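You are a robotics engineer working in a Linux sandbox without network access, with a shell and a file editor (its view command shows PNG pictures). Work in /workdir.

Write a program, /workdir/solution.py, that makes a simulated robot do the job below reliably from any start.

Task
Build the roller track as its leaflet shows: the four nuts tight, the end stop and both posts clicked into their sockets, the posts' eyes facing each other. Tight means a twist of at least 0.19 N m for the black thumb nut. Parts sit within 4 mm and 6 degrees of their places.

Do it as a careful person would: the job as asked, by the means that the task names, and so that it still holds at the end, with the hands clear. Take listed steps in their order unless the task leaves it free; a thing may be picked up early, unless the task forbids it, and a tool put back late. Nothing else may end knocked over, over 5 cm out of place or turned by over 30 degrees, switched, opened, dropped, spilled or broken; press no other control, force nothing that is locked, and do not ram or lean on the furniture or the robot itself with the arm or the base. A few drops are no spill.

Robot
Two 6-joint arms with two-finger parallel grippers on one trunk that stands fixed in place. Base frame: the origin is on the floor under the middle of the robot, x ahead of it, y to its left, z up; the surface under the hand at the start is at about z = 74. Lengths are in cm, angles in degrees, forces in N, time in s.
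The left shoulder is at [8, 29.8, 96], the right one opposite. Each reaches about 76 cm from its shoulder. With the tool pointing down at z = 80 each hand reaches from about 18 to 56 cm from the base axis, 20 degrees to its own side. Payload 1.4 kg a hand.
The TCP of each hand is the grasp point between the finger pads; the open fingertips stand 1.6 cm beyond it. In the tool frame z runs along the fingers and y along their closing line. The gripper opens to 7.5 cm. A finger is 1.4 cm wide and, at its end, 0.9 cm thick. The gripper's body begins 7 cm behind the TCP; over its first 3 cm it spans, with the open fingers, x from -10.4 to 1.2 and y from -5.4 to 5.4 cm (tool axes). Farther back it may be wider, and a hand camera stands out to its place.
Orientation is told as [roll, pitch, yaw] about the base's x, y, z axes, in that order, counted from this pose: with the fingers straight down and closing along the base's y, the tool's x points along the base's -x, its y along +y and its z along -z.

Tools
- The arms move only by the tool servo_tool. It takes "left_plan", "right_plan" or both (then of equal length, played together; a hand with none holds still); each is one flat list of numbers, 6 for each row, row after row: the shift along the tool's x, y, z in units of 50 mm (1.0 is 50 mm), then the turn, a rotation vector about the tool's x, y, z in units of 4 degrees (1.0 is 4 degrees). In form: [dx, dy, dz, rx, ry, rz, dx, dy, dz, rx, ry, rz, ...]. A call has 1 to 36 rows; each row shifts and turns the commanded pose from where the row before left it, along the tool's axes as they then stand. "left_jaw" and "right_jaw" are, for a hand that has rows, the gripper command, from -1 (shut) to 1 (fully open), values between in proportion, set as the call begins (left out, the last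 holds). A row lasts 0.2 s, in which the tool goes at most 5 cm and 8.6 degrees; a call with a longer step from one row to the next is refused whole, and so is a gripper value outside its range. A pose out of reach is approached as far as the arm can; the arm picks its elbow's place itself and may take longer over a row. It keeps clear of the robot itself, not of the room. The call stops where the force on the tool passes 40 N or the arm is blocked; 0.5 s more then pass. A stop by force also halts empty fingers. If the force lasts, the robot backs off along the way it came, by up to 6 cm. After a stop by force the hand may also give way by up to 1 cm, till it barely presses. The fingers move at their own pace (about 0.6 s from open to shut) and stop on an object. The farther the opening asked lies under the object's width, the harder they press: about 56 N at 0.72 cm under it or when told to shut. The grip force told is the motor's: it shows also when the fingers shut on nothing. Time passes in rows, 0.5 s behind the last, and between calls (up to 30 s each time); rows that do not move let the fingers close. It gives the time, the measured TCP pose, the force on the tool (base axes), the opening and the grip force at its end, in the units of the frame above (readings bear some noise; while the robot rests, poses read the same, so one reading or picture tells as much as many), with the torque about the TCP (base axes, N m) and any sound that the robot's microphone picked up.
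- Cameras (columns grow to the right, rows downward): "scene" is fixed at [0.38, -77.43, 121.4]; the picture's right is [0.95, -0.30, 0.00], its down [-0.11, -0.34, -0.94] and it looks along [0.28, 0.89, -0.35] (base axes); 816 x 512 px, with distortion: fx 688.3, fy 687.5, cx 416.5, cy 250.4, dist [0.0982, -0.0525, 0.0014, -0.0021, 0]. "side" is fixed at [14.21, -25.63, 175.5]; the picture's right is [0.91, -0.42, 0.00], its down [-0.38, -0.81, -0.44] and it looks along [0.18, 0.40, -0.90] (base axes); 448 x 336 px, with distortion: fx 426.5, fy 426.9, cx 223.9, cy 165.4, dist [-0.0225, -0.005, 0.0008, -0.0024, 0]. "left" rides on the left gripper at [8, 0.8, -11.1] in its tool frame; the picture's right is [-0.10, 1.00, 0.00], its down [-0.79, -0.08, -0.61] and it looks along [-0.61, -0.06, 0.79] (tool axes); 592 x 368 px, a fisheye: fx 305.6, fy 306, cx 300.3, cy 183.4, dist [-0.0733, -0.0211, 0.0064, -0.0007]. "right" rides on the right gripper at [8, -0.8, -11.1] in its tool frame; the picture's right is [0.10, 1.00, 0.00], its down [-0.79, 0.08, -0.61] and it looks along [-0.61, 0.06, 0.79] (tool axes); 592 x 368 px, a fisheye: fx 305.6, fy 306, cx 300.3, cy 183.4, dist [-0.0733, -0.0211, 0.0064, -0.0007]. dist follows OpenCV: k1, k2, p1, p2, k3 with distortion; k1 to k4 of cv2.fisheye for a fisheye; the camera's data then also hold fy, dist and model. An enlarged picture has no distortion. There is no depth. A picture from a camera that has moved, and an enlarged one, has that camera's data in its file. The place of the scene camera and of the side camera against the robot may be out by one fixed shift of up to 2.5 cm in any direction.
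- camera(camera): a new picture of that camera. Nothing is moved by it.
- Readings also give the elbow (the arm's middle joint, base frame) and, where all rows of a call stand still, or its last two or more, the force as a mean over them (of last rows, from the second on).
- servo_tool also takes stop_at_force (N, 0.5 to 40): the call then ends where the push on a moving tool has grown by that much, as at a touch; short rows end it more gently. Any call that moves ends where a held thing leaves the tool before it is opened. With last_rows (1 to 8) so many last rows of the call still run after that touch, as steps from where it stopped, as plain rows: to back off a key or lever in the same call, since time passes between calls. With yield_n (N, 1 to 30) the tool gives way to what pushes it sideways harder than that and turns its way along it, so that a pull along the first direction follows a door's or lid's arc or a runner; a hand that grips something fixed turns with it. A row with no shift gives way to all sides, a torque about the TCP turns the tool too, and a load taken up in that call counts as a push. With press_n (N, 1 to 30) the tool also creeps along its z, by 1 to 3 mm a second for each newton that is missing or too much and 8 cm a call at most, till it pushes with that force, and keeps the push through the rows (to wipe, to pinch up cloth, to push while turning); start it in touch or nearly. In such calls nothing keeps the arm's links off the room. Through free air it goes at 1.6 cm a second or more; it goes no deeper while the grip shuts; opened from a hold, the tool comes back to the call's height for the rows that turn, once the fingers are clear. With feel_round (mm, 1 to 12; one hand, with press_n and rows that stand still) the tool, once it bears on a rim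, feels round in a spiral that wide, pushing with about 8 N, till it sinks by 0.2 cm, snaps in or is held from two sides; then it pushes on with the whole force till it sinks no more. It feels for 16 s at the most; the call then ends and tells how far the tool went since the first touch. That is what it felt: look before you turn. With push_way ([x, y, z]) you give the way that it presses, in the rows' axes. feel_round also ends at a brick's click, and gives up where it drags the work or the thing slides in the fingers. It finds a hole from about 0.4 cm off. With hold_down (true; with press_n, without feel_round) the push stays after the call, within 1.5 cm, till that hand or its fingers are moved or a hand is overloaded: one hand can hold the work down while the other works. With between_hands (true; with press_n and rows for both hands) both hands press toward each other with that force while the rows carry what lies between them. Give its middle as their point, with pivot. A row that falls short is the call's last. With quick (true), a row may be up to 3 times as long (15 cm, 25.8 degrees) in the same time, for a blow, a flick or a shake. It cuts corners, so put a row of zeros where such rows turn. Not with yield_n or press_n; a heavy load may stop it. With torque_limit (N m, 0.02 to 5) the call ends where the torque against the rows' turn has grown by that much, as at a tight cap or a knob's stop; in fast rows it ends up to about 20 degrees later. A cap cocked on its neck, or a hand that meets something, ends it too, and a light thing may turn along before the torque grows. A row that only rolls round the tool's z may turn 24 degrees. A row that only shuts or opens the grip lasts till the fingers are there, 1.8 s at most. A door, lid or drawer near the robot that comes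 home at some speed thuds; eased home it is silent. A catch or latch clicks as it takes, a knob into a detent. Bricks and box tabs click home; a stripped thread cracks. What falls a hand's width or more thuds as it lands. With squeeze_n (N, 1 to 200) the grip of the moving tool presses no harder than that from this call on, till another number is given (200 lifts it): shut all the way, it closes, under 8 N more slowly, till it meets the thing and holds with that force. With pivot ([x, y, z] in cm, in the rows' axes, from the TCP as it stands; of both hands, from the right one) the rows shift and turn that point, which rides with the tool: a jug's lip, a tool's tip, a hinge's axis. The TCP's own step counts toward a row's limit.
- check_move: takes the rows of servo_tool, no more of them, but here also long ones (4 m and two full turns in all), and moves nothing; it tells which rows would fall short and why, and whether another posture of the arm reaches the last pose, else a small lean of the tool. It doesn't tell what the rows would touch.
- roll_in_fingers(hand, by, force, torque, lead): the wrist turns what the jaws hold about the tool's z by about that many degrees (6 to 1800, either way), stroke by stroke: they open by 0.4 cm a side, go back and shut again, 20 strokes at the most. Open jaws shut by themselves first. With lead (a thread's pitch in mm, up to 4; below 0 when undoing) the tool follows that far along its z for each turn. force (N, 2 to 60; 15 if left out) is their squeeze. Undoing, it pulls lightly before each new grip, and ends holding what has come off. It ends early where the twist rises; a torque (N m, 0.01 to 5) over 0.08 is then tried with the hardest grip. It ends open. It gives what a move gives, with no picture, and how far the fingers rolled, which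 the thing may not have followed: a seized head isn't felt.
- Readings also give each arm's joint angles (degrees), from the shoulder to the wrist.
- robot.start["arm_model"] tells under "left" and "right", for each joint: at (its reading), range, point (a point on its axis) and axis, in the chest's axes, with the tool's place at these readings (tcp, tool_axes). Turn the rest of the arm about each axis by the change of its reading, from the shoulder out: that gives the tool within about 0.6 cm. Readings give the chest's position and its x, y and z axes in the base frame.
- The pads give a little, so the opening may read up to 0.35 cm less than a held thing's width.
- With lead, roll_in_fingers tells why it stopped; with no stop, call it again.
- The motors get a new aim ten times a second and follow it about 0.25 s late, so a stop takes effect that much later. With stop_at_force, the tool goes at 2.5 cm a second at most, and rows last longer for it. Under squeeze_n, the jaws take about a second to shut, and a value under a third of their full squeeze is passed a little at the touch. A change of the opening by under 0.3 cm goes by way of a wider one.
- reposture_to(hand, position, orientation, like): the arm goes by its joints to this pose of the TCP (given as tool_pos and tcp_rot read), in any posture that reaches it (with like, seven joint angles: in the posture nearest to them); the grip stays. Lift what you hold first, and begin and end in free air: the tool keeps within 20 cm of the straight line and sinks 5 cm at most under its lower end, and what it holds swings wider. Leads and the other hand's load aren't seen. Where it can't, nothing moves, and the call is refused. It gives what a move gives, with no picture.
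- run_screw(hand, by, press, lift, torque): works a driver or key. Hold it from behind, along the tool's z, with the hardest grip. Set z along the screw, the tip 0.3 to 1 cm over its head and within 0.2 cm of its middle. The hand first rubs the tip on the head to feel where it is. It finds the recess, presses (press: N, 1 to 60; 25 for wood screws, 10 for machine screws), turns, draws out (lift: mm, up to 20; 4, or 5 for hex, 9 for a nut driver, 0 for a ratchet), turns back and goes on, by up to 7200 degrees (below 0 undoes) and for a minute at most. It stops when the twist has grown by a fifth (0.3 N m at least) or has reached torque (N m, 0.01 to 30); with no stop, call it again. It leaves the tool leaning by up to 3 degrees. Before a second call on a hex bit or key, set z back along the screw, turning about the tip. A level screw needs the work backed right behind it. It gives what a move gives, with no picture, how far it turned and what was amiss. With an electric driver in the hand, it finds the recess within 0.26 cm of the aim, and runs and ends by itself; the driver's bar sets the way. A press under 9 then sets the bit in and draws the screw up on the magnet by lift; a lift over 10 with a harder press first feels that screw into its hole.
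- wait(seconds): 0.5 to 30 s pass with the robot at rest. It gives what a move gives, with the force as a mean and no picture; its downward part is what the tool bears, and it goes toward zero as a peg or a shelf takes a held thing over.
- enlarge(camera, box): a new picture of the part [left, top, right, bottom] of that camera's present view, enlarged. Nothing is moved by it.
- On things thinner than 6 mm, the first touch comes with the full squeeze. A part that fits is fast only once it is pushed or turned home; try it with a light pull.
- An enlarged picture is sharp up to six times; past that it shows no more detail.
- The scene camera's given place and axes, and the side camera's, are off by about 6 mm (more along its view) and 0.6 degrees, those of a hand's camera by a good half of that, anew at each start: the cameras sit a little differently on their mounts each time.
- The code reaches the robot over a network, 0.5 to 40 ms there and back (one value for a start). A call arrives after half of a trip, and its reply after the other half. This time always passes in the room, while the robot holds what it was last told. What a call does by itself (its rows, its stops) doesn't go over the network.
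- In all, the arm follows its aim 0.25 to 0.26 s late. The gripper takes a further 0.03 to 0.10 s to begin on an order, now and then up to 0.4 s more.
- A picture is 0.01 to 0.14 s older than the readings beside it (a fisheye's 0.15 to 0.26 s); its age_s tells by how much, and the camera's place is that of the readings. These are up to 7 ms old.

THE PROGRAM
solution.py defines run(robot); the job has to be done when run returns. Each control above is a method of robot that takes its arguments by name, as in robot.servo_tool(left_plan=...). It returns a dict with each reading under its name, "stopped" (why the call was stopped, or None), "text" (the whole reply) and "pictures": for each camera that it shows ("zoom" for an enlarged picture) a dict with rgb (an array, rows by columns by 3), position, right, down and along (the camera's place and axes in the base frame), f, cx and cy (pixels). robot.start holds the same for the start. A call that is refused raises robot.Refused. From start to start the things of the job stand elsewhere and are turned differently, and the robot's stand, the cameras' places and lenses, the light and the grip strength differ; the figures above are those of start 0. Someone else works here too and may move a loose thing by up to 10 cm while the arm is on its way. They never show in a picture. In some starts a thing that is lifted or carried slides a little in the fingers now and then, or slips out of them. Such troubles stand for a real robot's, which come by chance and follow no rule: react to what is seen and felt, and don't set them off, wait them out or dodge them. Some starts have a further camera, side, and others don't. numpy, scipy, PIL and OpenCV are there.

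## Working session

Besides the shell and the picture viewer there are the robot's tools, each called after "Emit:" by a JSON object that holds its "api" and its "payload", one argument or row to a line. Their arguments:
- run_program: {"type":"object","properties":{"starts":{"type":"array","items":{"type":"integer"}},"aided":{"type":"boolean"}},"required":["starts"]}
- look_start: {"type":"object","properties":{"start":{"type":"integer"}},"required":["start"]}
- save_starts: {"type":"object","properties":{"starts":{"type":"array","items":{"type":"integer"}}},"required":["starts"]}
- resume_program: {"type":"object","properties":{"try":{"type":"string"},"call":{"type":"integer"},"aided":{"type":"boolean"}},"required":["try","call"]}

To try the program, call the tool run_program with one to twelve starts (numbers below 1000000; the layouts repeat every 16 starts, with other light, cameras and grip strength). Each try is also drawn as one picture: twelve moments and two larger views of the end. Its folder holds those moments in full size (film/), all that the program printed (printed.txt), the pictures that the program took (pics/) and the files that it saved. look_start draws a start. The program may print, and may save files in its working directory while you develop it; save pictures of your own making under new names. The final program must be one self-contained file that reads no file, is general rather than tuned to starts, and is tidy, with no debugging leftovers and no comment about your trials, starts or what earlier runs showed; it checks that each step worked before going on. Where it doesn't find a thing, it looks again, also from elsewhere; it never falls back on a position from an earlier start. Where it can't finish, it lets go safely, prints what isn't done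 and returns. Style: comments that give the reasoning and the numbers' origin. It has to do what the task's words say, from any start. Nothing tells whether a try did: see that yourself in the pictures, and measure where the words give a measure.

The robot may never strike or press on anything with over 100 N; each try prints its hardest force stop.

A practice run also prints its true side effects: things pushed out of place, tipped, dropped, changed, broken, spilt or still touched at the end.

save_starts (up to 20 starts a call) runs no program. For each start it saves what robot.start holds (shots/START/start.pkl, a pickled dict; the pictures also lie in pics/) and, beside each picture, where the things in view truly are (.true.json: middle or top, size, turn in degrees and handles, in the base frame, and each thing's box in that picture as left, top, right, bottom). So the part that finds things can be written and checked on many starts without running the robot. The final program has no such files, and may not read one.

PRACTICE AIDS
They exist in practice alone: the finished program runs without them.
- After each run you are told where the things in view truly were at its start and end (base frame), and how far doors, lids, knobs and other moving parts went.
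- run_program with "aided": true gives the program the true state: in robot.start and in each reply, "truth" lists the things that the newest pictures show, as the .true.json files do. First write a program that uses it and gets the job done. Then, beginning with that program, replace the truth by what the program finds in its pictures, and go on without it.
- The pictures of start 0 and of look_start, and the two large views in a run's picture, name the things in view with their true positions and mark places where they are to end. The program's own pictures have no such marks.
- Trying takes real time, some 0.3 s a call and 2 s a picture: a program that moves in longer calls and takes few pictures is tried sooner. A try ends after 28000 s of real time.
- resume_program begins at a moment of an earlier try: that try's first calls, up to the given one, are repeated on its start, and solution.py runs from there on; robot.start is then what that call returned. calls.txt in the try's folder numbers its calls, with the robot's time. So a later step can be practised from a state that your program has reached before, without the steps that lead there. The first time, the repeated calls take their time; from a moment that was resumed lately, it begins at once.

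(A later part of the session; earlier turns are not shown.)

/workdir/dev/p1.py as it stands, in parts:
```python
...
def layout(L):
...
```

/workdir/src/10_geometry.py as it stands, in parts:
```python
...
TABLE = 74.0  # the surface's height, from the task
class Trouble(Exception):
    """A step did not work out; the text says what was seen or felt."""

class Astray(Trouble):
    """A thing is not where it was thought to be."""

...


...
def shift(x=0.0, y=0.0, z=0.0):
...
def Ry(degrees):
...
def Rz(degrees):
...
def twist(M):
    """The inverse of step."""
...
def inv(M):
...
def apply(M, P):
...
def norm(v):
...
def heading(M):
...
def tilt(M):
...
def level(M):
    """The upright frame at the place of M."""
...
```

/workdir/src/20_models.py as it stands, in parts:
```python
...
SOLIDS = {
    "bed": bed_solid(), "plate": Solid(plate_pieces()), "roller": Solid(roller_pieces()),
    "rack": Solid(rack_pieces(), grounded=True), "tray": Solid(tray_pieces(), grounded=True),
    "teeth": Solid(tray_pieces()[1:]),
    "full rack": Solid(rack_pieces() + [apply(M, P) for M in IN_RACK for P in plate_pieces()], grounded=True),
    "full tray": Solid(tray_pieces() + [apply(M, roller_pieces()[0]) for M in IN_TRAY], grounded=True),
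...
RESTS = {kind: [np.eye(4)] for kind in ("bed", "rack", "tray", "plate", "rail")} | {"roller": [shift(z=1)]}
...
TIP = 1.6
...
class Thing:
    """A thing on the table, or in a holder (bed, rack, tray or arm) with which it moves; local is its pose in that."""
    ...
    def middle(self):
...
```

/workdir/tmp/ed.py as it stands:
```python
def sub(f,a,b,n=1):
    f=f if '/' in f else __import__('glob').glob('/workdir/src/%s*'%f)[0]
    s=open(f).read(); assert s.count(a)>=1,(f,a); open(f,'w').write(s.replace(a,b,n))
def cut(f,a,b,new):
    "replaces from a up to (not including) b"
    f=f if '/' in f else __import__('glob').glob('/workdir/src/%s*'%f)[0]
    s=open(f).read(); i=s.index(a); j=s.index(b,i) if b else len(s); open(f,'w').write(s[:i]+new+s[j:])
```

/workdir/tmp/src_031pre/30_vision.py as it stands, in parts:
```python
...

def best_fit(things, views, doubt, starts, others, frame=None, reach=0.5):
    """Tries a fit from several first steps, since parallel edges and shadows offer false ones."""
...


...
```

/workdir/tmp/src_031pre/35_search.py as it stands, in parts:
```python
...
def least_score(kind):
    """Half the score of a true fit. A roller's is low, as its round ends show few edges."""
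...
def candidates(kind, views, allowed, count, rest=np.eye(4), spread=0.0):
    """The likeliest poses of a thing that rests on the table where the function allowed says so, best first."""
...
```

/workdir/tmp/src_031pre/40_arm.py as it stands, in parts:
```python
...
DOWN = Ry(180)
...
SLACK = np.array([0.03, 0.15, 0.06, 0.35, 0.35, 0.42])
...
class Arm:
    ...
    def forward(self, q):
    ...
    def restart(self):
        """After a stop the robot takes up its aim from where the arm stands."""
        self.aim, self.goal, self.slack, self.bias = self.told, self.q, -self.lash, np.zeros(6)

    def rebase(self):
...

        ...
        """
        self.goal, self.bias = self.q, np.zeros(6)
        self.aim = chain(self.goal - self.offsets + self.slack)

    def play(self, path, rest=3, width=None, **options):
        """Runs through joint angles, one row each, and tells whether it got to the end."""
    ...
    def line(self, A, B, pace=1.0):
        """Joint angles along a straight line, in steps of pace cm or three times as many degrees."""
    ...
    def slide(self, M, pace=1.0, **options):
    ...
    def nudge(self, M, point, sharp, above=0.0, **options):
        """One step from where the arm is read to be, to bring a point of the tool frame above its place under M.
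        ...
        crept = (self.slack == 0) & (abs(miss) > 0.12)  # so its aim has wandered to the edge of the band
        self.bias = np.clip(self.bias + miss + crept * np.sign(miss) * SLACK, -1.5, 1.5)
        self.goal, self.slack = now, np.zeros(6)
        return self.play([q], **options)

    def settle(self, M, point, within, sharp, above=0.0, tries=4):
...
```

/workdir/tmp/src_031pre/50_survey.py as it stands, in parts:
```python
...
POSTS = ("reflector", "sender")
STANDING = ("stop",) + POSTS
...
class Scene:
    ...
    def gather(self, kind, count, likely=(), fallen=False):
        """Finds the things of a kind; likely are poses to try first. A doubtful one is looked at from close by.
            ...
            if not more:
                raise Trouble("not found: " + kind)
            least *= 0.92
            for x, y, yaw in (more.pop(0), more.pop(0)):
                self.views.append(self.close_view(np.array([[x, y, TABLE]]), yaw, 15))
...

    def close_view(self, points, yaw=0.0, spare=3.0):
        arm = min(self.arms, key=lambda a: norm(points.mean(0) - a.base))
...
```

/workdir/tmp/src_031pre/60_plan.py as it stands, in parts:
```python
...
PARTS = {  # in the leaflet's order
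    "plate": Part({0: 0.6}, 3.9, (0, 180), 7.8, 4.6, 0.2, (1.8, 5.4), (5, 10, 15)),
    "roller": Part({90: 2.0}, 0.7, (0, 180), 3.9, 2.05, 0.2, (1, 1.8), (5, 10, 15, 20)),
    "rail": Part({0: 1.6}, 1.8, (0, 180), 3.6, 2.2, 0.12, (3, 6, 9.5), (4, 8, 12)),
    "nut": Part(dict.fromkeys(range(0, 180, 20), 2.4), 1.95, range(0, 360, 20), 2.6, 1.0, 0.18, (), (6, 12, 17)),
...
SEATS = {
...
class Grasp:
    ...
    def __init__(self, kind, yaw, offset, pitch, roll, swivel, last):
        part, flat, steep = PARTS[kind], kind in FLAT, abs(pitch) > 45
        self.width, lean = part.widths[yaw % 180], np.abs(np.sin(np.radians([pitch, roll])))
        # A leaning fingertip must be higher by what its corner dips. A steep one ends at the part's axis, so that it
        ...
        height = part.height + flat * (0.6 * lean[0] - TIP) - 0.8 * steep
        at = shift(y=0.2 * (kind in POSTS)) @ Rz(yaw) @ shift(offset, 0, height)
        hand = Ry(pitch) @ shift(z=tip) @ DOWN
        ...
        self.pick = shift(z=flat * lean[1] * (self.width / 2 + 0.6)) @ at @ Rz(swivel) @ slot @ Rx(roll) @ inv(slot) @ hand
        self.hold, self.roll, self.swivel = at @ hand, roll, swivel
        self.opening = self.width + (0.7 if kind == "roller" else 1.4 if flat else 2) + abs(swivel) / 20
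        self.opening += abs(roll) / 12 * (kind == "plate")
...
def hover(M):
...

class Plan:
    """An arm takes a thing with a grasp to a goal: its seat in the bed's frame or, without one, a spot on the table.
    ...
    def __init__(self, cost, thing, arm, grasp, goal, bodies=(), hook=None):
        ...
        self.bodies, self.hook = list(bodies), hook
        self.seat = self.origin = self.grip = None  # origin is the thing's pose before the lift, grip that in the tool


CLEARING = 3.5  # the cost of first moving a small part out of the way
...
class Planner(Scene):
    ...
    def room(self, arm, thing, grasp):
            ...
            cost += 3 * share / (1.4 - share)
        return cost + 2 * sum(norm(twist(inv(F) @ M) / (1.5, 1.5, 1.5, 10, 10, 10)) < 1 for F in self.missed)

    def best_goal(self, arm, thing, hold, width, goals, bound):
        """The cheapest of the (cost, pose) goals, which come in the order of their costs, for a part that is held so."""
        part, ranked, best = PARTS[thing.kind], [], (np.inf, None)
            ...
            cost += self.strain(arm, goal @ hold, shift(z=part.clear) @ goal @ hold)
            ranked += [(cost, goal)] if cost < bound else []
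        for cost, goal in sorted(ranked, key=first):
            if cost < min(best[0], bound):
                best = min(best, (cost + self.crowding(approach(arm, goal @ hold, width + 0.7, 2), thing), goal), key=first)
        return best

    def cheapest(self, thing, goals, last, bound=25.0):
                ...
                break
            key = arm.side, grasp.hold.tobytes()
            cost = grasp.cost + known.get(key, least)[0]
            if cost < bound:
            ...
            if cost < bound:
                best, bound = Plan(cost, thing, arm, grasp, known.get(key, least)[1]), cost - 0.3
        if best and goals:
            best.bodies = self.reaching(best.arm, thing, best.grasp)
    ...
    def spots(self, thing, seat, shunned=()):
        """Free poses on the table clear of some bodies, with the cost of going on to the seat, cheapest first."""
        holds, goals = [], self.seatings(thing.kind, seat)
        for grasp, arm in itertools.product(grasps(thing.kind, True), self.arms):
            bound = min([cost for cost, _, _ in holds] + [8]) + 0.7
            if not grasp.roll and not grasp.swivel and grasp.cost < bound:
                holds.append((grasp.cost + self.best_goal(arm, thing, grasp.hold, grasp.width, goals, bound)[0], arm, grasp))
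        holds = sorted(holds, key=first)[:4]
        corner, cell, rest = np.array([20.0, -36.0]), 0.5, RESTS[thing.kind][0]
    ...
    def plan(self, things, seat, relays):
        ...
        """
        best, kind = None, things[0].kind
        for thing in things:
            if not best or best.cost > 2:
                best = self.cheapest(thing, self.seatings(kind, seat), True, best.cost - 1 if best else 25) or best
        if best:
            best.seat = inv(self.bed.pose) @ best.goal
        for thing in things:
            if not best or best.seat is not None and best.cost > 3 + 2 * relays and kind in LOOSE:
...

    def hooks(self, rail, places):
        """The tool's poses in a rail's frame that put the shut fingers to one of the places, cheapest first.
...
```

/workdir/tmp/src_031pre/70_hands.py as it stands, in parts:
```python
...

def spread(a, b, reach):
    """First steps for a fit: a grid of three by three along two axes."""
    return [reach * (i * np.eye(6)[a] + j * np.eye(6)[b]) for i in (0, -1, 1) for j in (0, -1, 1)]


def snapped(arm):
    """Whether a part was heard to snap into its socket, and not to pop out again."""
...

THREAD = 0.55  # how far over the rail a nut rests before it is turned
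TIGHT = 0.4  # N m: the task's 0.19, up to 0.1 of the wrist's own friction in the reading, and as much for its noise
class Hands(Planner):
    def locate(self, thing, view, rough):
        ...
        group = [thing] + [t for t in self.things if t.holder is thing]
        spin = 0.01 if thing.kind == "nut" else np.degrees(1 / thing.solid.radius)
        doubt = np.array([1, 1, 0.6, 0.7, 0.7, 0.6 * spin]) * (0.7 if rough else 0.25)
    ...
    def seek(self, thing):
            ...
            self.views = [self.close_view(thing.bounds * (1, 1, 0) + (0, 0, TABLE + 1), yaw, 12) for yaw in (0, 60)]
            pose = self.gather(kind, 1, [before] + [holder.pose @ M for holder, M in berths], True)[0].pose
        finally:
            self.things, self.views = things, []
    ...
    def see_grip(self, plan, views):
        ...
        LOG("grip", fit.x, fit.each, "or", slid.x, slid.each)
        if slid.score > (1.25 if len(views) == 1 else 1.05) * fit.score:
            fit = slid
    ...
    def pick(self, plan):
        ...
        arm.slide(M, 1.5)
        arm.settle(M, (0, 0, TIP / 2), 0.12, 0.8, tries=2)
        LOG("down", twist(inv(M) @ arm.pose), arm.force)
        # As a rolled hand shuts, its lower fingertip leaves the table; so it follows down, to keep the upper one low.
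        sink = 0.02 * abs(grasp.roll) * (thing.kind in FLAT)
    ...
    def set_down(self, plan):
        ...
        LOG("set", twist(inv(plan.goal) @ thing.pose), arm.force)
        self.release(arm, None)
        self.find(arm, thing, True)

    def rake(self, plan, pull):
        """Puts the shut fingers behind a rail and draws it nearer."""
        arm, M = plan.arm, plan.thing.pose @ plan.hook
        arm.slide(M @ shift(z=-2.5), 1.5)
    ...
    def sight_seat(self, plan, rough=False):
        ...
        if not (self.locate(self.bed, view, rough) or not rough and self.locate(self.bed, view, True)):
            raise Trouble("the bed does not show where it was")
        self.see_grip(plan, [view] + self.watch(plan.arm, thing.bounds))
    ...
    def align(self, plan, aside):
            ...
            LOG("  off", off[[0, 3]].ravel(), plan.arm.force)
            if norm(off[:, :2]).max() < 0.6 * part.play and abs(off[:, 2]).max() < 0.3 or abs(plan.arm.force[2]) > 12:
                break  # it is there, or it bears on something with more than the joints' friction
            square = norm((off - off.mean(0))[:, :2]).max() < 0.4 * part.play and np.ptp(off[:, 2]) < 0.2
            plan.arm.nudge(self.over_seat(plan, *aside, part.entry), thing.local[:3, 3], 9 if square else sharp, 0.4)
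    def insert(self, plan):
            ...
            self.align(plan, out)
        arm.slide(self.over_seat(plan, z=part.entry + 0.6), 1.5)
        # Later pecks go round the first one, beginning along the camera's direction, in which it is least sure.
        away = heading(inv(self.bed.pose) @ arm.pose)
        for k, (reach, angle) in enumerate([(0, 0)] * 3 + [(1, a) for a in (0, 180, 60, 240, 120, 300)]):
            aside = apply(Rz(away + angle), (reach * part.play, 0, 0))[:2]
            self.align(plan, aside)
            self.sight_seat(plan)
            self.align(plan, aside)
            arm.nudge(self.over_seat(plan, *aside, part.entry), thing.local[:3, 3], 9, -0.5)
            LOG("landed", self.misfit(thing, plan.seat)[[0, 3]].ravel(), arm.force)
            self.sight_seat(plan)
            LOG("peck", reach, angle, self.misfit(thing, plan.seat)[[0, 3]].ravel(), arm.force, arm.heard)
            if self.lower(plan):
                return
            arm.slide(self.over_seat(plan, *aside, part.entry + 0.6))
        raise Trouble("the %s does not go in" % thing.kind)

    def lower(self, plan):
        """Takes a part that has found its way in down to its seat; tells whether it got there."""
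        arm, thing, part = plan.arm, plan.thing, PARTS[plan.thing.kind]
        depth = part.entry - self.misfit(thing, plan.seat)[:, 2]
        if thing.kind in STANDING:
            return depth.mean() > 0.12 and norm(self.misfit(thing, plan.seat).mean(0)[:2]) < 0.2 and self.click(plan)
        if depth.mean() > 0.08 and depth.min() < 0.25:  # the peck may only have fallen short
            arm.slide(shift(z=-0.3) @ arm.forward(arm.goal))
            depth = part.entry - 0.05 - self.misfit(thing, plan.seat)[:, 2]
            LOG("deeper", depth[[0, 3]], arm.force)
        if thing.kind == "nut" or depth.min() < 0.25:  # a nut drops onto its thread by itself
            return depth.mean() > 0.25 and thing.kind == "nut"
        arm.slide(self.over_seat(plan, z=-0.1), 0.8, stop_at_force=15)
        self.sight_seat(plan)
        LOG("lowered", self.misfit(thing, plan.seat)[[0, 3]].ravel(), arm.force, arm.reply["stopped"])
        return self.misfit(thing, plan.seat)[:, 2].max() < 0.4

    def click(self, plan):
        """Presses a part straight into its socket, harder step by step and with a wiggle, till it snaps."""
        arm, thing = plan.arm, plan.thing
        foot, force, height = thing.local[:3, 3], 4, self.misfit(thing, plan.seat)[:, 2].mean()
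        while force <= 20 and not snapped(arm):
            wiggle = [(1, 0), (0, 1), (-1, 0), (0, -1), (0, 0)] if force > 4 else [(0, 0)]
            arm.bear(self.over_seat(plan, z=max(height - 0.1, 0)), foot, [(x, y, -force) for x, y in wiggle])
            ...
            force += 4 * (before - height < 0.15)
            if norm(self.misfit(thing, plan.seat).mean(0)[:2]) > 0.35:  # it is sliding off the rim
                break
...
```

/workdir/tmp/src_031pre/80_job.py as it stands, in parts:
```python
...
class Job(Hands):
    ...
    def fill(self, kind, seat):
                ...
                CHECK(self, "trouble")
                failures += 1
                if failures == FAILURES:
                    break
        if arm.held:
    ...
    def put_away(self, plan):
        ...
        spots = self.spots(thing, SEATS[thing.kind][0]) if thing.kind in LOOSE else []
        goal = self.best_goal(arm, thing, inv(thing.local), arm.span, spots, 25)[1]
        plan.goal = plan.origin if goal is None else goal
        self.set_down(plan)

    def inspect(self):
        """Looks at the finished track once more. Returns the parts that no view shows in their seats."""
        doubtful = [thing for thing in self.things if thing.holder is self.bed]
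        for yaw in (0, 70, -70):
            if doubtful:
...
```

View /workdir/tmp/m.png

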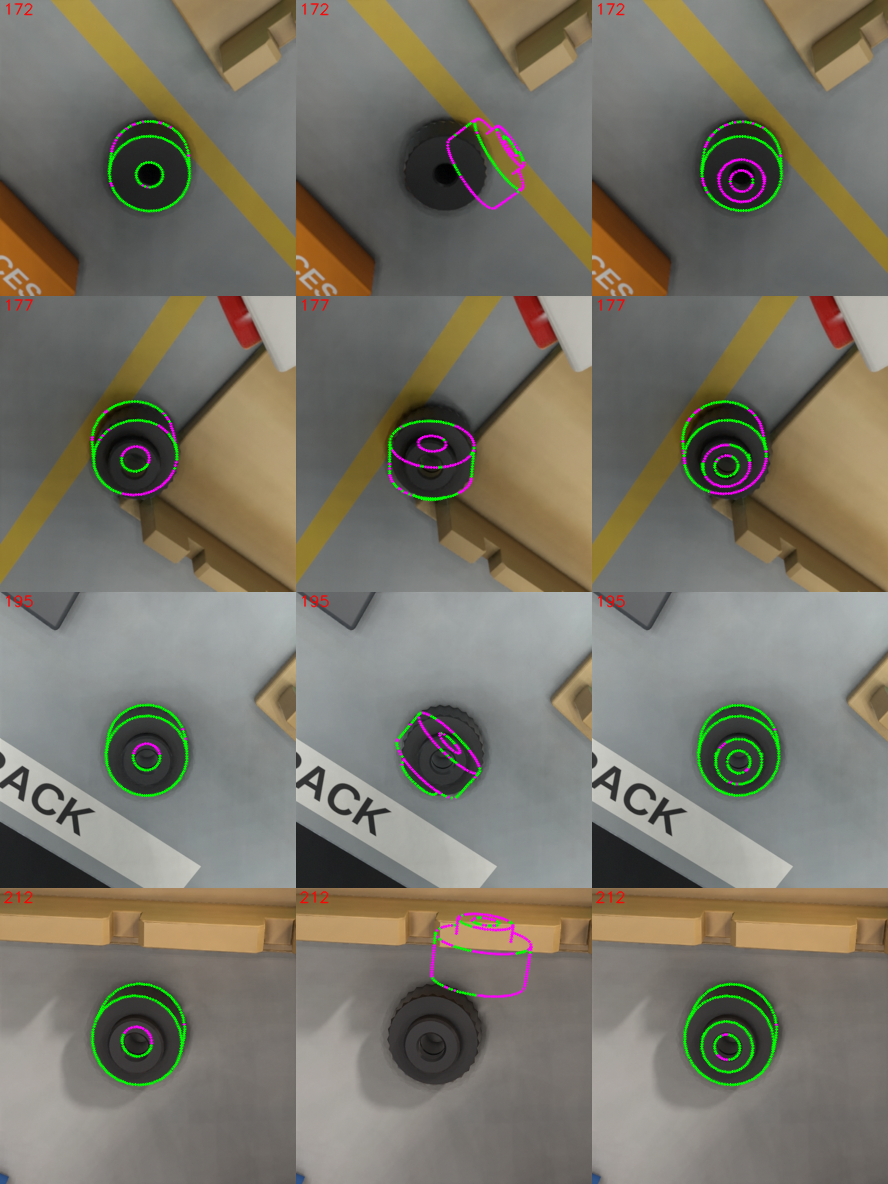

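```bash
cd /workdir; PYTHONPATH=tmp python3 - <<'E'
from ed import *
# ---- exceptions
sub('10','''class Astray(Trouble):''','''class Missing(Trouble):
    """A thing does not show from anywhere, so trying again is of no use."""


class Astray(Trouble):''')
# ---- nudge damping
sub('40','''        self.aim, self.goal, self.slack, self.bias = self.told, self.q, -self.lash, np.zeros(6)
''','''        self.aim, self.goal, self.slack = self.told, self.q, -self.lash
        self.bias = self.miss = np.zeros(6)
''')
sub('40','''        self.goal, self.bias = self.q, np.zeros(6)
        self.aim = chain''','''        self.goal = self.q
        self.bias = self.miss = np.zeros(6)
        self.aim = chain''')
sub('40','''        self.bias = np.clip(self.bias + miss + crept * np.sign(miss) * SLACK, -1.5, 1.5)
        self.goal, self.slack = now, np.zeros(6)
''','''        gain = np.where(miss * self.miss < 0, 0.5, 1)  # a joint that has overshot would swing to and fro
        self.bias = np.clip(self.bias + gain * (miss + crept * np.sign(miss) * SLACK), -1.5, 1.5)
        self.goal, self.slack, self.miss = now, np.zeros(6), miss
''')
# ---- gather
sub('50','''                raise Trouble("not found: " + kind)
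            least *= 0.92
''','''                raise Missing("not found: " + kind)
            least = max(0.92 * least, 0.7 * least_score(kind))
''')
sub('50','''    def close_view(self, points''','''    def lie_of(self, nut):
        """The pose of a nut that may have fallen on its rim or its top, or lean on something.

        Its collar shows only from close by, and faintly; the rest that explains most edges there is taken.
        """
        views, found = [self.close_view(nut.bounds, yaw, 1.5) for yaw in (0, 70)], []
        for rest in RESTS["nut"]:
            guesses = [candidates("nut", [view], lambda P: norm((P - nut.middle)[:, :2]) < 2, 1, rest) for view in views]
            for lean, trust in ((0.2, 1), (8, 0.9)):
                fits = [best_fit([Thing("nut", M)], [view], (0.4, 0.4, 0.05 + lean / 40, lean, lean, 0.01 + tilt(rest) / 6),
                                 spread(0, 1, 0.3), self.things, reach=0.4) for view, some in zip(views, guesses) for M in some]
                if fits:
                    found.append((trust * sum(fit.count * (fit.score - 0.15) for fit in fits), max(fits, key=lambda f: f.score).pose))
        LOG("lie", [(round(s), round(tilt(M)), M[2, 2] > 0) for s, M in found])
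        return max(found, key=first)[1] if found else nut.pose

    def close_view(self, points''')
cut('70','def spread(a, b, reach):','def snapped','')
sub('30','''def best_fit(''','''def spread(a, b, reach):
    """First steps for a fit: a grid of three by three along two axes."""
    return [reach * (i * np.eye(6)[a] + j * np.eye(6)[b]) for i in (0, -1, 1) for j in (0, -1, 1)]


def best_fit(''')
# ---- grasps
sub('60','''        part, flat, steep = PARTS[kind], kind in FLAT, abs(pitch) > 45
''','''        part, flat, steep = PARTS[kind], kind in FLAT, abs(pitch) > 43
''')
sub('60','''        at = shift(y=0.2 * (kind in POSTS))''','''        if kind == "nut" and steep:  # the pad crosses the axis 0.9 cm over the table, whichever way up the nut lies
            tip, height = TIP - 0.5, 0.9 if abs(pitch) < 120 else 0.5
        at = shift(y=0.2 * (kind in POSTS))''')
sub('60','''        self.hold, self.roll, self.swivel = at @ hand, roll, swivel
''','''        self.hold, self.yaw, self.pitch, self.roll, self.swivel = at @ hand, yaw, pitch, roll, swivel
        self.key = offset, pitch, 0 if last and kind == "nut" else yaw  # alike for grasps that end in the same poses
''')
sub('60','''class Plan:''','''# By the pitch of a grasp on a fallen nut, the pitch at which the nut is set down. Near the table the hand can lean 46
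# degrees toward its camera and 36 toward its palm, so it turns a nut by 82: from its top to its rim, and on to its collar.
TIPS = {134: -98, -144: 98, -54: 8, 44: -8}
SHIFTS = {180: 180, 160: 180, -160: 180, -90: 90, 90: -90}  # these only take it to where there is room for that
RIGHTING = [Grasp("nut", yaw, 0, pitch, 0, 0, False) for pitch in TIPS | SHIFTS for yaw in range(0, 360, 20)]


def pitched(pitch):
    """The pose of a nut that touches the table at that pitch, its wheel's middle over the origin."""
    M = Ry(pitch) @ shift(z=-0.9)
    return shift(z=-apply(M, SOLIDS["nut"].corners)[:, 2].min()) @ M


class Plan:''')
sub('60','''        self.seat = self.origin = self.grip = None  # origin is the thing's pose before the lift, grip that in the tool
''','''        self.seat = self.origin = self.grip = None  # origin is the thing's pose before the lift, grip that in the tool
        self.rim = -np.inf  # the tool's height when a nut lies on the tip of its stud
''')
sub('60','''        """The cheapest of the (cost, pose) goals, which come in the order of their costs, for a part that is held so."""''',
'''        """The cost and the tool's pose of the best (cost, pose) goal, cheapest first, for a part that is held so."""''')
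sub('60','''            ranked += [(cost, goal)] if cost < bound else []
        for cost, goal in sorted(ranked, key=first):
            if cost < min(best[0], bound):
                best = min(best, (cost + self.crowding(approach(arm, goal @ hold, width + 0.7, 2), thing), goal), key=first)
''','''            ranked += [(cost, goal @ hold)] if cost < bound else []
        for cost, M in sorted(ranked, key=first):
            if cost < min(best[0], bound):
                best = min(best, (cost + self.crowding(approach(arm, M, width + 0.7, 2), thing), M), key=first)
''')
sub('60','''            key = arm.side, grasp.hold.tobytes()
''','''            key = arm.side, grasp.key
''')
sub('60','''                best, bound = Plan(cost, thing, arm, grasp, known.get(key, least)[1]), cost - 0.3
''','''                best, bound = Plan(cost, thing, arm, grasp, known[key][1] @ inv(grasp.hold) if goals else None), cost - 0.3
''')
sub('60','''        holds, goals = [], self.seatings(thing.kind, seat)
        for grasp, arm in itertools.product(grasps(thing.kind, True), self.arms):
            bound = min([cost for cost, _, _ in holds] + [8]) + 0.7
            if not grasp.roll and not grasp.swivel and grasp.cost < bound:
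                holds.append((grasp.cost + self.best_goal(arm, thing, grasp.hold, grasp.width, goals, bound)[0], arm, grasp))
''','''        holds, known, goals = [], {}, self.seatings(thing.kind, seat)
        for grasp, arm in itertools.product(grasps(thing.kind, True), self.arms):
            bound, key = min([cost for cost, _, _ in holds] + [8]) + 0.7, (arm.side, grasp.key)
            if not grasp.roll and not grasp.swivel and grasp.cost < bound:
                known[key] = known.get(key) or self.best_goal(arm, thing, grasp.hold, grasp.width, goals, bound)
                holds.append((grasp.cost + known[key][0], arm, grasp))
''')
sub('60','''        best, kind = None, things[0].kind
        for thing in things:
            if not best or best.cost > 2:
''','''        best, kind = None, things[0].kind
        for thing in things:
            if kind == "nut" and thing.pose[2, 2] < 0.8:
                return self.righting(thing, seat)
        for thing in things:
            if not best or best.cost > 2:
''')
sub('60','''    def hooks(self, rail, places):''','''    def leaning(self, arm, nut, M):
        """A cost for the hand's coming to M at a nut."""
        cost = self.strain(arm, M, hover(M))
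        return cost + self.crowding(approach(arm, M, 3.8, 8), nut) if cost < np.inf else cost

    def takes(self, nut, pose, pitches):
        """The cheapest (cost, arm, grasp) for each arm and pitch that takes a fallen nut with a level closing line."""
        found = {}
        for arm, grasp in itertools.product(self.arms, RIGHTING):
            M = pose @ grasp.pick
            if grasp.pitch in pitches and abs(M[2, 1]) < 0.2 and M[2, 2] < -0.6:
                cost = self.leaning(arm, nut, M) + self.failed(M) + 4 * (grasp.pitch in SHIFTS)
                found.setdefault((arm.side, grasp.pitch), []).append((cost, arm, grasp))
        return sorted((min(some, key=first) for some in found.values()), key=first)

    def righting(self, nut, seat):
        """The plan that tips a fallen nut a quarter turn back, at a spot where there is room to go on; or None."""
        best, bound, spots = None, 25, self.spots(nut, seat)[:400:5]
        for own, arm, grasp in self.takes(nut, nut.pose, TIPS | SHIFTS):
            pitch = (TIPS | SHIFTS)[grasp.pitch]
            for (cost, spot), angle in itertools.product(spots, range(0, 360, 30)):
                if own + cost >= bound:
                    break
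                goal = spot @ Rz(angle) @ pitched(pitch) @ Rz(-grasp.yaw)
                cost += own + self.leaning(arm, nut, goal @ grasp.hold)
                if cost < bound and tilt(goal) > 45:
                    cost += self.takes(nut, spot @ Rz(angle) @ pitched(90 * np.sign(pitch)), TIPS)[0][0]
                if cost < bound:
                    bodies = self.reaching(arm, nut, grasp) + approach(arm, goal @ grasp.hold, 3.1, 2)
                    best, bound = Plan(cost, nut, arm, grasp, goal, bodies), cost - 0.5
        return best

    def hooks(self, rail, places):''')
sub('60','''        return cost + 2 * sum(norm(twist(inv(F) @ M) / (1.5, 1.5, 1.5, 10, 10, 10)) < 1 for F in self.missed)
''','''        return cost + self.failed(M)

    def failed(self, M):
        return 2 * sum(norm(twist(inv(F) @ M) / (1.5, 1.5, 1.5, 10, 10, 10)) < 1 for F in self.missed)
''')
# ---- hands
sub('70','''        spin = 0.01 if thing.kind == "nut" else np.degrees(1 / thing.solid.radius)''','''        spin = 0.01 if thing.kind == "nut" and tilt(thing.pose) < 45 else np.degrees(1 / thing.solid.radius)''')
sub('70','''            pose = self.gather(kind, 1, [before] + [holder.pose @ M for holder, M in berths], True)[0].pose
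''','''            found = self.gather(kind, 1, [before] + [holder.pose @ M for holder, M in berths], True)[0]
            pose = self.lie_of(found) if kind == "nut" and found.middle[2] < TABLE + 3 else found.pose
''')
sub('70','''(1.25 if len(views) == 1 else 1.05) * fit.score''','''(1.05 if len(views) > 1 else 1.1 if thing.kind == "nut" else 1.25) * fit.score''')
sub('70','''        arm.settle(M, (0, 0, TIP / 2), 0.12, 0.8, tries=2)
        LOG("down", twist(inv(M) @ arm.pose), arm.force)
''','''        if abs(arm.force[2]) > BEARING:
            arm.play([arm.q])
        else:
            arm.settle(M, (0, 0, TIP / 2), 0.12, 0.8, tries=2)
        LOG("down", twist(inv(M) @ arm.pose), arm.force)
        if norm(apply(arm.pose, (0, 0, TIP / 2)) - apply(M, (0, 0, TIP / 2))) > 0.6:
            raise Trouble("the hand does not get down to the " + thing.kind)
''')
sub('70','''THREAD = 0.55''','''BEARING = 12  # N: a force that reads more than this is not the joints' friction alone
THREAD = 0.55''')
sub('70','''< 0.3 or abs(plan.arm.force[2]) > 12:
                break  # it is there, or it bears on something with more than the joints' friction
''','''< 0.3 or abs(plan.arm.force[2]) > BEARING:
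                break
''')
sub('70','''        self.release(arm, None)
        self.find(arm, thing, True)
''','''        self.release(arm, None)
        if tilt(plan.goal) > 1:  # it has tipped into a rest, or may have rolled
            self.lost.append(thing)
        else:
            self.find(arm, thing, True)
''')
sub('70','''            raise Trouble("the bed does not show where it was")''','''            raise Astray(self.bed, "does not show where it was")''')
cut('70','''        arm.slide(self.over_seat(plan, z=part.entry + 0.6), 1.5)
        # Later pecks''','''        arm.slide(self.over_seat(plan, z=-0.1), 0.8, stop_at_force=15)''','''        arm.slide(self.over_seat(plan, z=part.entry + 0.6), 1.5)
        away = heading(inv(self.bed.pose) @ arm.pose)
        if thing.kind == "nut":  # it sinks only 0.45 cm, too little for pictures; so its collar first feels the stud's tip
            self.sight_seat(plan)
            self.peck(plan, apply(Rz(away), (0, 0.45, 0))[:2])
            arm.slide(self.over_seat(plan, z=part.entry + 0.6))
        # Later pecks go round the first one, beginning along the camera's direction, in which it is least sure.
        for reach, angle in [(0, 0)] * 3 + [(1, a) for a in (0, 180, 60, 240, 120, 300)] + [(0, 0)]:
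            aside = apply(Rz(away + angle), (reach * part.play, 0, 0))[:2]
            self.align(plan, aside)
            self.sight_seat(plan)
            self.peck(plan, aside)
            self.sight_seat(plan)
            LOG("peck", reach, angle, self.misfit(thing, plan.seat)[[0, 3]].ravel(), arm.force, arm.heard)
            if self.lower(plan):
                return
            arm.slide(self.over_seat(plan, *aside, part.entry + 0.6))
        raise Trouble("the %s does not go in" % thing.kind)

    def peck(self, plan, aside):
        """Lowers the held part, so far aside of its seat, to 0.5 cm under where it would meet it."""
        self.align(plan, aside)
        plan.arm.nudge(self.over_seat(plan, *aside, PARTS[plan.thing.kind].entry), plan.thing.local[:3, 3], 9, -0.5)
        plan.rim = max(plan.rim, plan.arm.pose[2, 3])
        LOG("landed", self.misfit(plan.thing, plan.seat)[[0, 3]].ravel(), plan.arm.force, plan.rim - plan.arm.pose[2, 3])

    def depth(self, plan):
        """How far the corners of the held part have gone in. For a nut the pictures may tell up to 0.15 cm too much."""
        depth = PARTS[plan.thing.kind].entry - self.misfit(plan.thing, plan.seat)[:, 2]
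        return np.full(4, max(depth.mean() - 0.15, plan.rim - plan.arm.pose[2, 3])) if plan.thing.kind == "nut" else depth

    def lower(self, plan):
        """Takes a part that has found its way in down to its seat; tells whether it got there."""
        arm, thing, depth = plan.arm, plan.thing, self.depth(plan)
        aside = norm(self.misfit(thing, plan.seat).mean(0)[:2])
        if thing.kind in STANDING:
            return depth.mean() > 0.12 and aside < 0.2 + max(depth.mean() - 0.25, 0) / 2 and self.click(plan)
        if depth.mean() > 0.08 and depth.min() < 0.25:  # the peck may only have fallen short
            arm.slide(shift(z=-0.3) @ arm.forward(arm.goal))
            depth = self.depth(plan) - 0.05  # the arm gives about so much
            LOG("deeper", depth[[0, 3]], arm.force)
        if thing.kind == "nut" or depth.min() < 0.25:  # a nut drops onto its thread by itself
            return depth.min() > 0.25 and aside < 0.55
''')
sub('70','''            if norm(self.misfit(thing, plan.seat).mean(0)[:2]) > 0.35:  # it is sliding off the rim''','''            if height > 0.45 and norm(self.misfit(thing, plan.seat).mean(0)[:2]) > 0.35:  # it is sliding off the rim''')
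# ---- job
sub('80','''                failures += 1
                if failures == FAILURES:
''','''                failures += 1
                if failures == FAILURES or isinstance(trouble, Missing):
''')
sub('80','''        goal = self.best_goal(arm, thing, inv(thing.local), arm.span, spots, 25)[1]
        plan.goal = plan.origin if goal is None else goal
''','''        M = self.best_goal(arm, thing, inv(thing.local), arm.span, spots, 25)[1]
        plan.goal = plan.origin if M is None else M @ thing.local
''')
sub('80','''        doubtful = [thing for thing in self.things if thing.holder is self.bed]
''','''        doubtful = [thing for thing in self.things if thing.holder is self.bed and thing.kind != "plate"]  # rails hide those
''')
E
cd dev; cat > n2.py <<'E'
from p1 import *
LOG=print
def place(job,keep=('stop','sender','reflector')):
    for kind in ('plate','roller','rail'):
        for t,s in zip([t for t in job.things if t.kind==kind],SEATS[kind]): t.local,t.holder=s,job.bed
for L in map(int,sys.argv[1:]):
    job=layout(L); place(job); nuts=[t for t in job.things if t.kind=='nut']; o=''
    for n in nuts[::3]:
        keep=n.local; n.local=level(n.local)@RESTS['nut'][2]; o+=' || %s'%n.middle[:2].round()
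        for i in range(6):
            t0=time.time(); job.stuck=[]
            try: p=job.next_move([n],SEATS['nut'][0],0)
            except Trouble: o+=' NONE'; break
            o+=' %s%s%.1f{%.0fs}p%d'%('' if p.thing is n else p.thing.kind[:3]+':',p.arm.side[0],p.cost,time.time()-t0,p.grasp.pitch)
            if p.seat is not None: break
            o+='>[%.0f,%.0f]'%tuple(p.goal[:2,3]); p.thing.local=p.goal
            if p.thing is n and p.grasp.pitch in TIPS:
                a=TIPS[p.grasp.pitch]; n.local=p.goal@Rz(p.grasp.yaw)@inv(pitched(a))@pitched(round(a/90)*90)
        n.local=keep
    print(L,o,flush=True)
E
(timeout 500 python3 n2.py 32 33 34 35 36 > ../tmp/a.txt 2>&1 & timeout 500 python3 n2.py 40 41 42 43 44 > ../tmp/b.txt 2>&1; wait); cat ../tmp/a.txt ../tmp/b.txt
```

```text
32  || [40.  9.] l5.5{4s}p-144>[29,-14] r5.7{2s}p90>[26,-13] r6.7{3s}p90>[29,-13] r7.3{3s}p44>[53,-15] r1.5{0s}p18 || [ 42. -17.] r6.9{4s}p160>[26,-15] l4.8{3s}p160>[44,15] l4.0{3s}p180>[46,15] l4.0{3s}p180>[46,15] l4.0{4s}p180>[46,15] l4.0{3s}p180>[46,15]
33  || [41. 11.] l4.3{5s}p180>[46,10] l4.3{2s}p180>[46,10] l4.3{2s}p180>[46,10] l4.3{2s}p180>[46,10] l4.3{2s}p180>[46,10] l4.3{2s}p180>[46,10] || [58.  2.] l13.0{1s}p134>[54,-2] sto:l4.1{4s}p-42>[52,10] sen:l2.3{4s}p-26>[56,34] nut:r7.0{3s}p-42>[59,4] r3.1{1s}p-54>[45,9] l2.0{3s}p12
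34  || [45.  4.] l5.7{4s}p160>[40,2] l4.6{4s}p160>[42,4] l4.4{5s}p180>[42,4] l4.4{6s}p180>[42,4] l4.4{6s}p180>[42,4] l4.4{5s}p180>[42,4] || [57. 28.] sen:l0.5{5s}p-18>[52,12] l5.6{2s}p160>[40,4] l5.4{3s}p160>[41,3] r4.8{2s}p180>[41,-2] r4.8{3s}p180>[41,-2] r4.8{3s}p180>[41,-2]
35  || [22. 23.] l6.7{2s}p-160>[41,14] r3.3{3s}p-144>[42,-7] l2.2{1s}p44>[40,-3] l0.0{0s}p0 || [59. 22.] ref:l0.5{7s}p0>[40,-4] l1.2{3s}p-144>[47,17] ref:l1.2{4s}p0>[47,24] r0.1{1s}p44>[41,7] l0.0{0s}p0
36  || [32. 19.] l3.2{2s}p-144>[35,11] l5.1{1s}p-90>[35,11] l1.1{1s}p-54>[35,11] l0.3{0s}p0 || [ 32. -10.] r5.5{2s}p180>[35,10] l2.3{2s}p-144>[33,10] r3.2{1s}p44>[33,-6] l1.1{1s}p-18
40  || [ 34. -11.] r3.0{3s}p134>[48,-1] l2.2{2s}p44>[52,0] l0.9{0s}p-18 || [ 49. -18.] r0.9{2s}p134>[48,-14] l2.0{2s}p44>[50,0] l0.7{1s}p-18
41  || [27. -8.] r4.9{4s}p180>[46,-10] r4.2{3s}p180>[46,-10] r4.2{3s}p180>[46,-10] r4.2{3s}p180>[46,-10] r4.2{3s}p180>[46,-10] r4.2{3s}p180>[46,-10] || [ 58. -32.] r5.1{3s}p160>[44,-9] r4.1{4s}p180>[46,-10] r4.2{3s}p180>[46,-10] r4.2{3s}p180>[46,-10] r4.2{3s}p180>[46,-10] r4.2{3s}p180>[46,-10]
42  || [ 47. -10.] sen:r1.6{8s}p-34>[48,9] r6.6{2s}p160>[42,-6] l4.9{3s}p160>[47,36] l4.4{5s}p180>[47,36] l4.4{5s}p180>[47,36] l4.4{6s}p180>[47,36] || [52. -5.] ref:l1.1{9s}p-18>[47,36] r6.8{3s}p160>[44,-3] l5.7{3s}p160>[35,36] l4.8{5s}p180>[35,36] l4.8{5s}p180>[35,36] l4.8{4s}p180>[35,36]
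43  || [ 43. -24.] r8.0{2s}p180>[35,-4] l6.7{2s}p160>[48,14] l5.8{1s}p160>[48,14] l5.8{1s}p160>[48,14] l5.8{1s}p160>[48,14] l5.8{2s}p160>[48,14] || [50. -8.] r7.6{3s}p180>[35,-4] l6.7{2s}p160>[48,14] l5.8{1s}p160>[48,14] l5.8{1s}p160>[48,14] l5.8{1s}p160>[48,14] l5.8{2s}p160>[48,14]
44  || [ 43. -22.] ref:l2.8{9s}p0>[44,14] r6.1{3s}p180>[36,-2] r5.3{2s}p160>[40,-4] r5.4{2s}p160>[40,-4] r5.4{3s}p160>[40,-4] r5.4{2s}p160>[40,-4] || [ 48. -10.] r6.9{4s}p180>[36,-2] r5.3{3s}p160>[40,-4] r5.4{2s}p160>[40,-4] r5.4{2s}p160>[40,-4] r5.4{2s}p160>[40,-4] r5.4{2s}p160>[40,-4]
```

```bash
cd /workdir/dev; cat > n3.py <<'E'
from p1 import *
def place(job):
    for kind in ('plate','roller','rail'):
        for t,s in zip([t for t in job.things if t.kind==kind],SEATS[kind]): t.local,t.holder=s,job.bed
for L in map(int,sys.argv[1:]):
    job=layout(L); place(job); nuts=[t for t in job.things if t.kind=='nut']; n=nuts[0]; o=''
    spots=job.spots(n,SEATS['nut'][0]); S=spots[:400:5]; t0=time.time()
    o+=' n%d c%.1f..%.1f'%(len(spots),S[0][0],S[-1][0])
    for name,lean,h in (('cam46',-46,.9),('palm36',36,.9),('palm30',30,1.2)):
        R=[]
        for (c,M),a,arm in itertools.product(S,range(0,360,30),job.arms):
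            T=M@shift(z=h)@Rz(a)@Ry(lean)@shift(z=TIP-.5)@DOWN
            R.append((job.leaning(arm,n,T),job.strain(arm,T,hover(T)),c,M[:2,3]))
        R.sort(key=first); o+=' | %s %.1f(s%.1f c%.1f) n<2:%d n<5:%d reach:%d'%(name,*R[0][:3],sum(r[0]<2 for r in R),sum(r[0]<5 for r in R),sum(r[1]<1 for r in R))
    print(L,'%.0fs'%(time.time()-t0),o,flush=True)
E
(timeout 500 python3 n3.py 32 33 34 35 36 37 38 39 > ../tmp/a.txt 2>&1 & timeout 500 python3 n3.py 40 41 42 43 44 45 46 47 > ../tmp/b.txt 2>&1; wait); cat ../tmp/a.txt ../tmp/b.txt
```

```text
32 10s  n340 c0.1..8.0 | cam46 0.0(s0.0 c0.1) n<2:35 n<5:98 reach:579 | palm36 0.0(s0.0 c7.2) n<2:8 n<5:17 reach:228 | palm30 0.0(s0.0 c7.2) n<2:20 n<5:45 reach:257
33 6s  n338 c0.2..8.1 | cam46 0.0(s0.0 c0.2) n<2:66 n<5:147 reach:410 | palm36 1.2(s0.6 c1.3) n<2:3 n<5:3 reach:75 | palm30 0.7(s0.0 c0.5) n<2:6 n<5:8 reach:86
34 6s  n248 c0.0..8.1 | cam46 0.0(s0.0 c7.9) n<2:17 n<5:185 reach:426 | palm36 0.0(s0.0 c7.2) n<2:4 n<5:32 reach:112 | palm30 0.1(s0.1 c7.2) n<2:3 n<5:48 reach:117
35 12s  n436 c0.2..7.8 | cam46 0.0(s0.0 c0.2) n<2:177 n<5:308 reach:662 | palm36 0.0(s0.0 c0.3) n<2:45 n<5:75 reach:257 | palm30 0.0(s0.0 c0.3) n<2:67 n<5:109 reach:284
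36 6s  n271 c1.2..8.2 | cam46 0.0(s0.0 c1.2) n<2:31 n<5:77 reach:346 | palm36 0.0(s0.0 c1.2) n<2:1 n<5:2 reach:73 | palm30 0.0(s0.0 c1.2) n<2:3 n<5:3 reach:80
37 6s  n289 c1.5..8.2 | cam46 0.0(s0.0 c6.3) n<2:32 n<5:132 reach:365 | palm36 3.1(s1.2 c6.3) n<2:0 n<5:5 reach:66 | palm30 0.4(s0.0 c7.9) n<2:1 n<5:13 reach:68
38 8s  n238 c1.1..8.0 | cam46 0.0(s0.0 c1.9) n<2:33 n<5:84 reach:357 | palm36 1.0(s1.0 c7.3) n<2:1 n<5:13 reach:119 | palm30 0.7(s0.5 c2.3) n<2:6 n<5:25 reach:123
39 10s  n299 c0.3..8.0 | cam46 0.0(s0.0 c6.1) n<2:49 n<5:151 reach:479 | palm36 0.0(s0.0 c6.2) n<2:8 n<5:19 reach:154 | palm30 0.0(s0.0 c6.2) n<2:16 n<5:32 reach:168
40 10s  n315 c0.8..8.1 | cam46 0.0(s0.0 c0.8) n<2:120 n<5:257 reach:580 | palm36 0.5(s0.0 c2.0) n<2:8 n<5:31 reach:230 | palm30 0.1(s0.0 c2.0) n<2:24 n<5:74 reach:254
41 6s  n386 c0.2..8.3 | cam46 0.0(s0.0 c6.3) n<2:80 n<5:127 reach:464 | palm36 0.0(s0.0 c7.7) n<2:16 n<5:19 reach:120 | palm30 0.0(s0.0 c7.1) n<2:21 n<5:33 reach:141
42 8s  n334 c0.9..8.0 | cam46 0.0(s0.0 c0.9) n<2:62 n<5:131 reach:468 | palm36 0.0(s0.0 c0.9) n<2:15 n<5:21 reach:144 | palm30 0.0(s0.0 c0.9) n<2:23 n<5:41 reach:161
43 8s  n333 c1.8..8.2 | cam46 0.0(s0.0 c6.2) n<2:42 n<5:163 reach:391 | palm36 3.5(s0.0 c6.1) n<2:0 n<5:18 reach:101 | palm30 1.0(s0.0 c7.3) n<2:4 n<5:41 reach:111
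44 8s  n285 c1.3..8.2 | cam46 0.0(s0.0 c6.3) n<2:30 n<5:83 reach:427 | palm36 0.0(s0.0 c2.0) n<2:7 n<5:11 reach:128 | palm30 0.0(s0.0 c2.0) n<2:16 n<5:27 reach:139
45 11s  n369 c0.9..8.0 | cam46 0.0(s0.0 c1.2) n<2:108 n<5:199 reach:550 | palm36 0.0(s0.0 c1.6) n<2:36 n<5:56 reach:172 | palm30 0.0(s0.0 c1.6) n<2:52 n<5:87 reach:195
46 4s  n205 c1.8..8.1 | cam46 0.0(s0.0 c6.6) n<2:20 n<5:42 reach:228 | palm36 2.7(s0.8 c6.2) n<2:0 n<5:3 reach:27 | palm30 1.5(s0.8 c6.2) n<2:1 n<5:3 reach:25
47 8s  n252 c0.0..8.1 | cam46 0.0(s0.0 c0.3) n<2:93 n<5:170 reach:425 | palm36 0.0(s0.0 c2.5) n<2:18 n<5:27 reach:141 | palm30 0.0(s0.0 c0.3) n<2:29 n<5:58 reach:151
```

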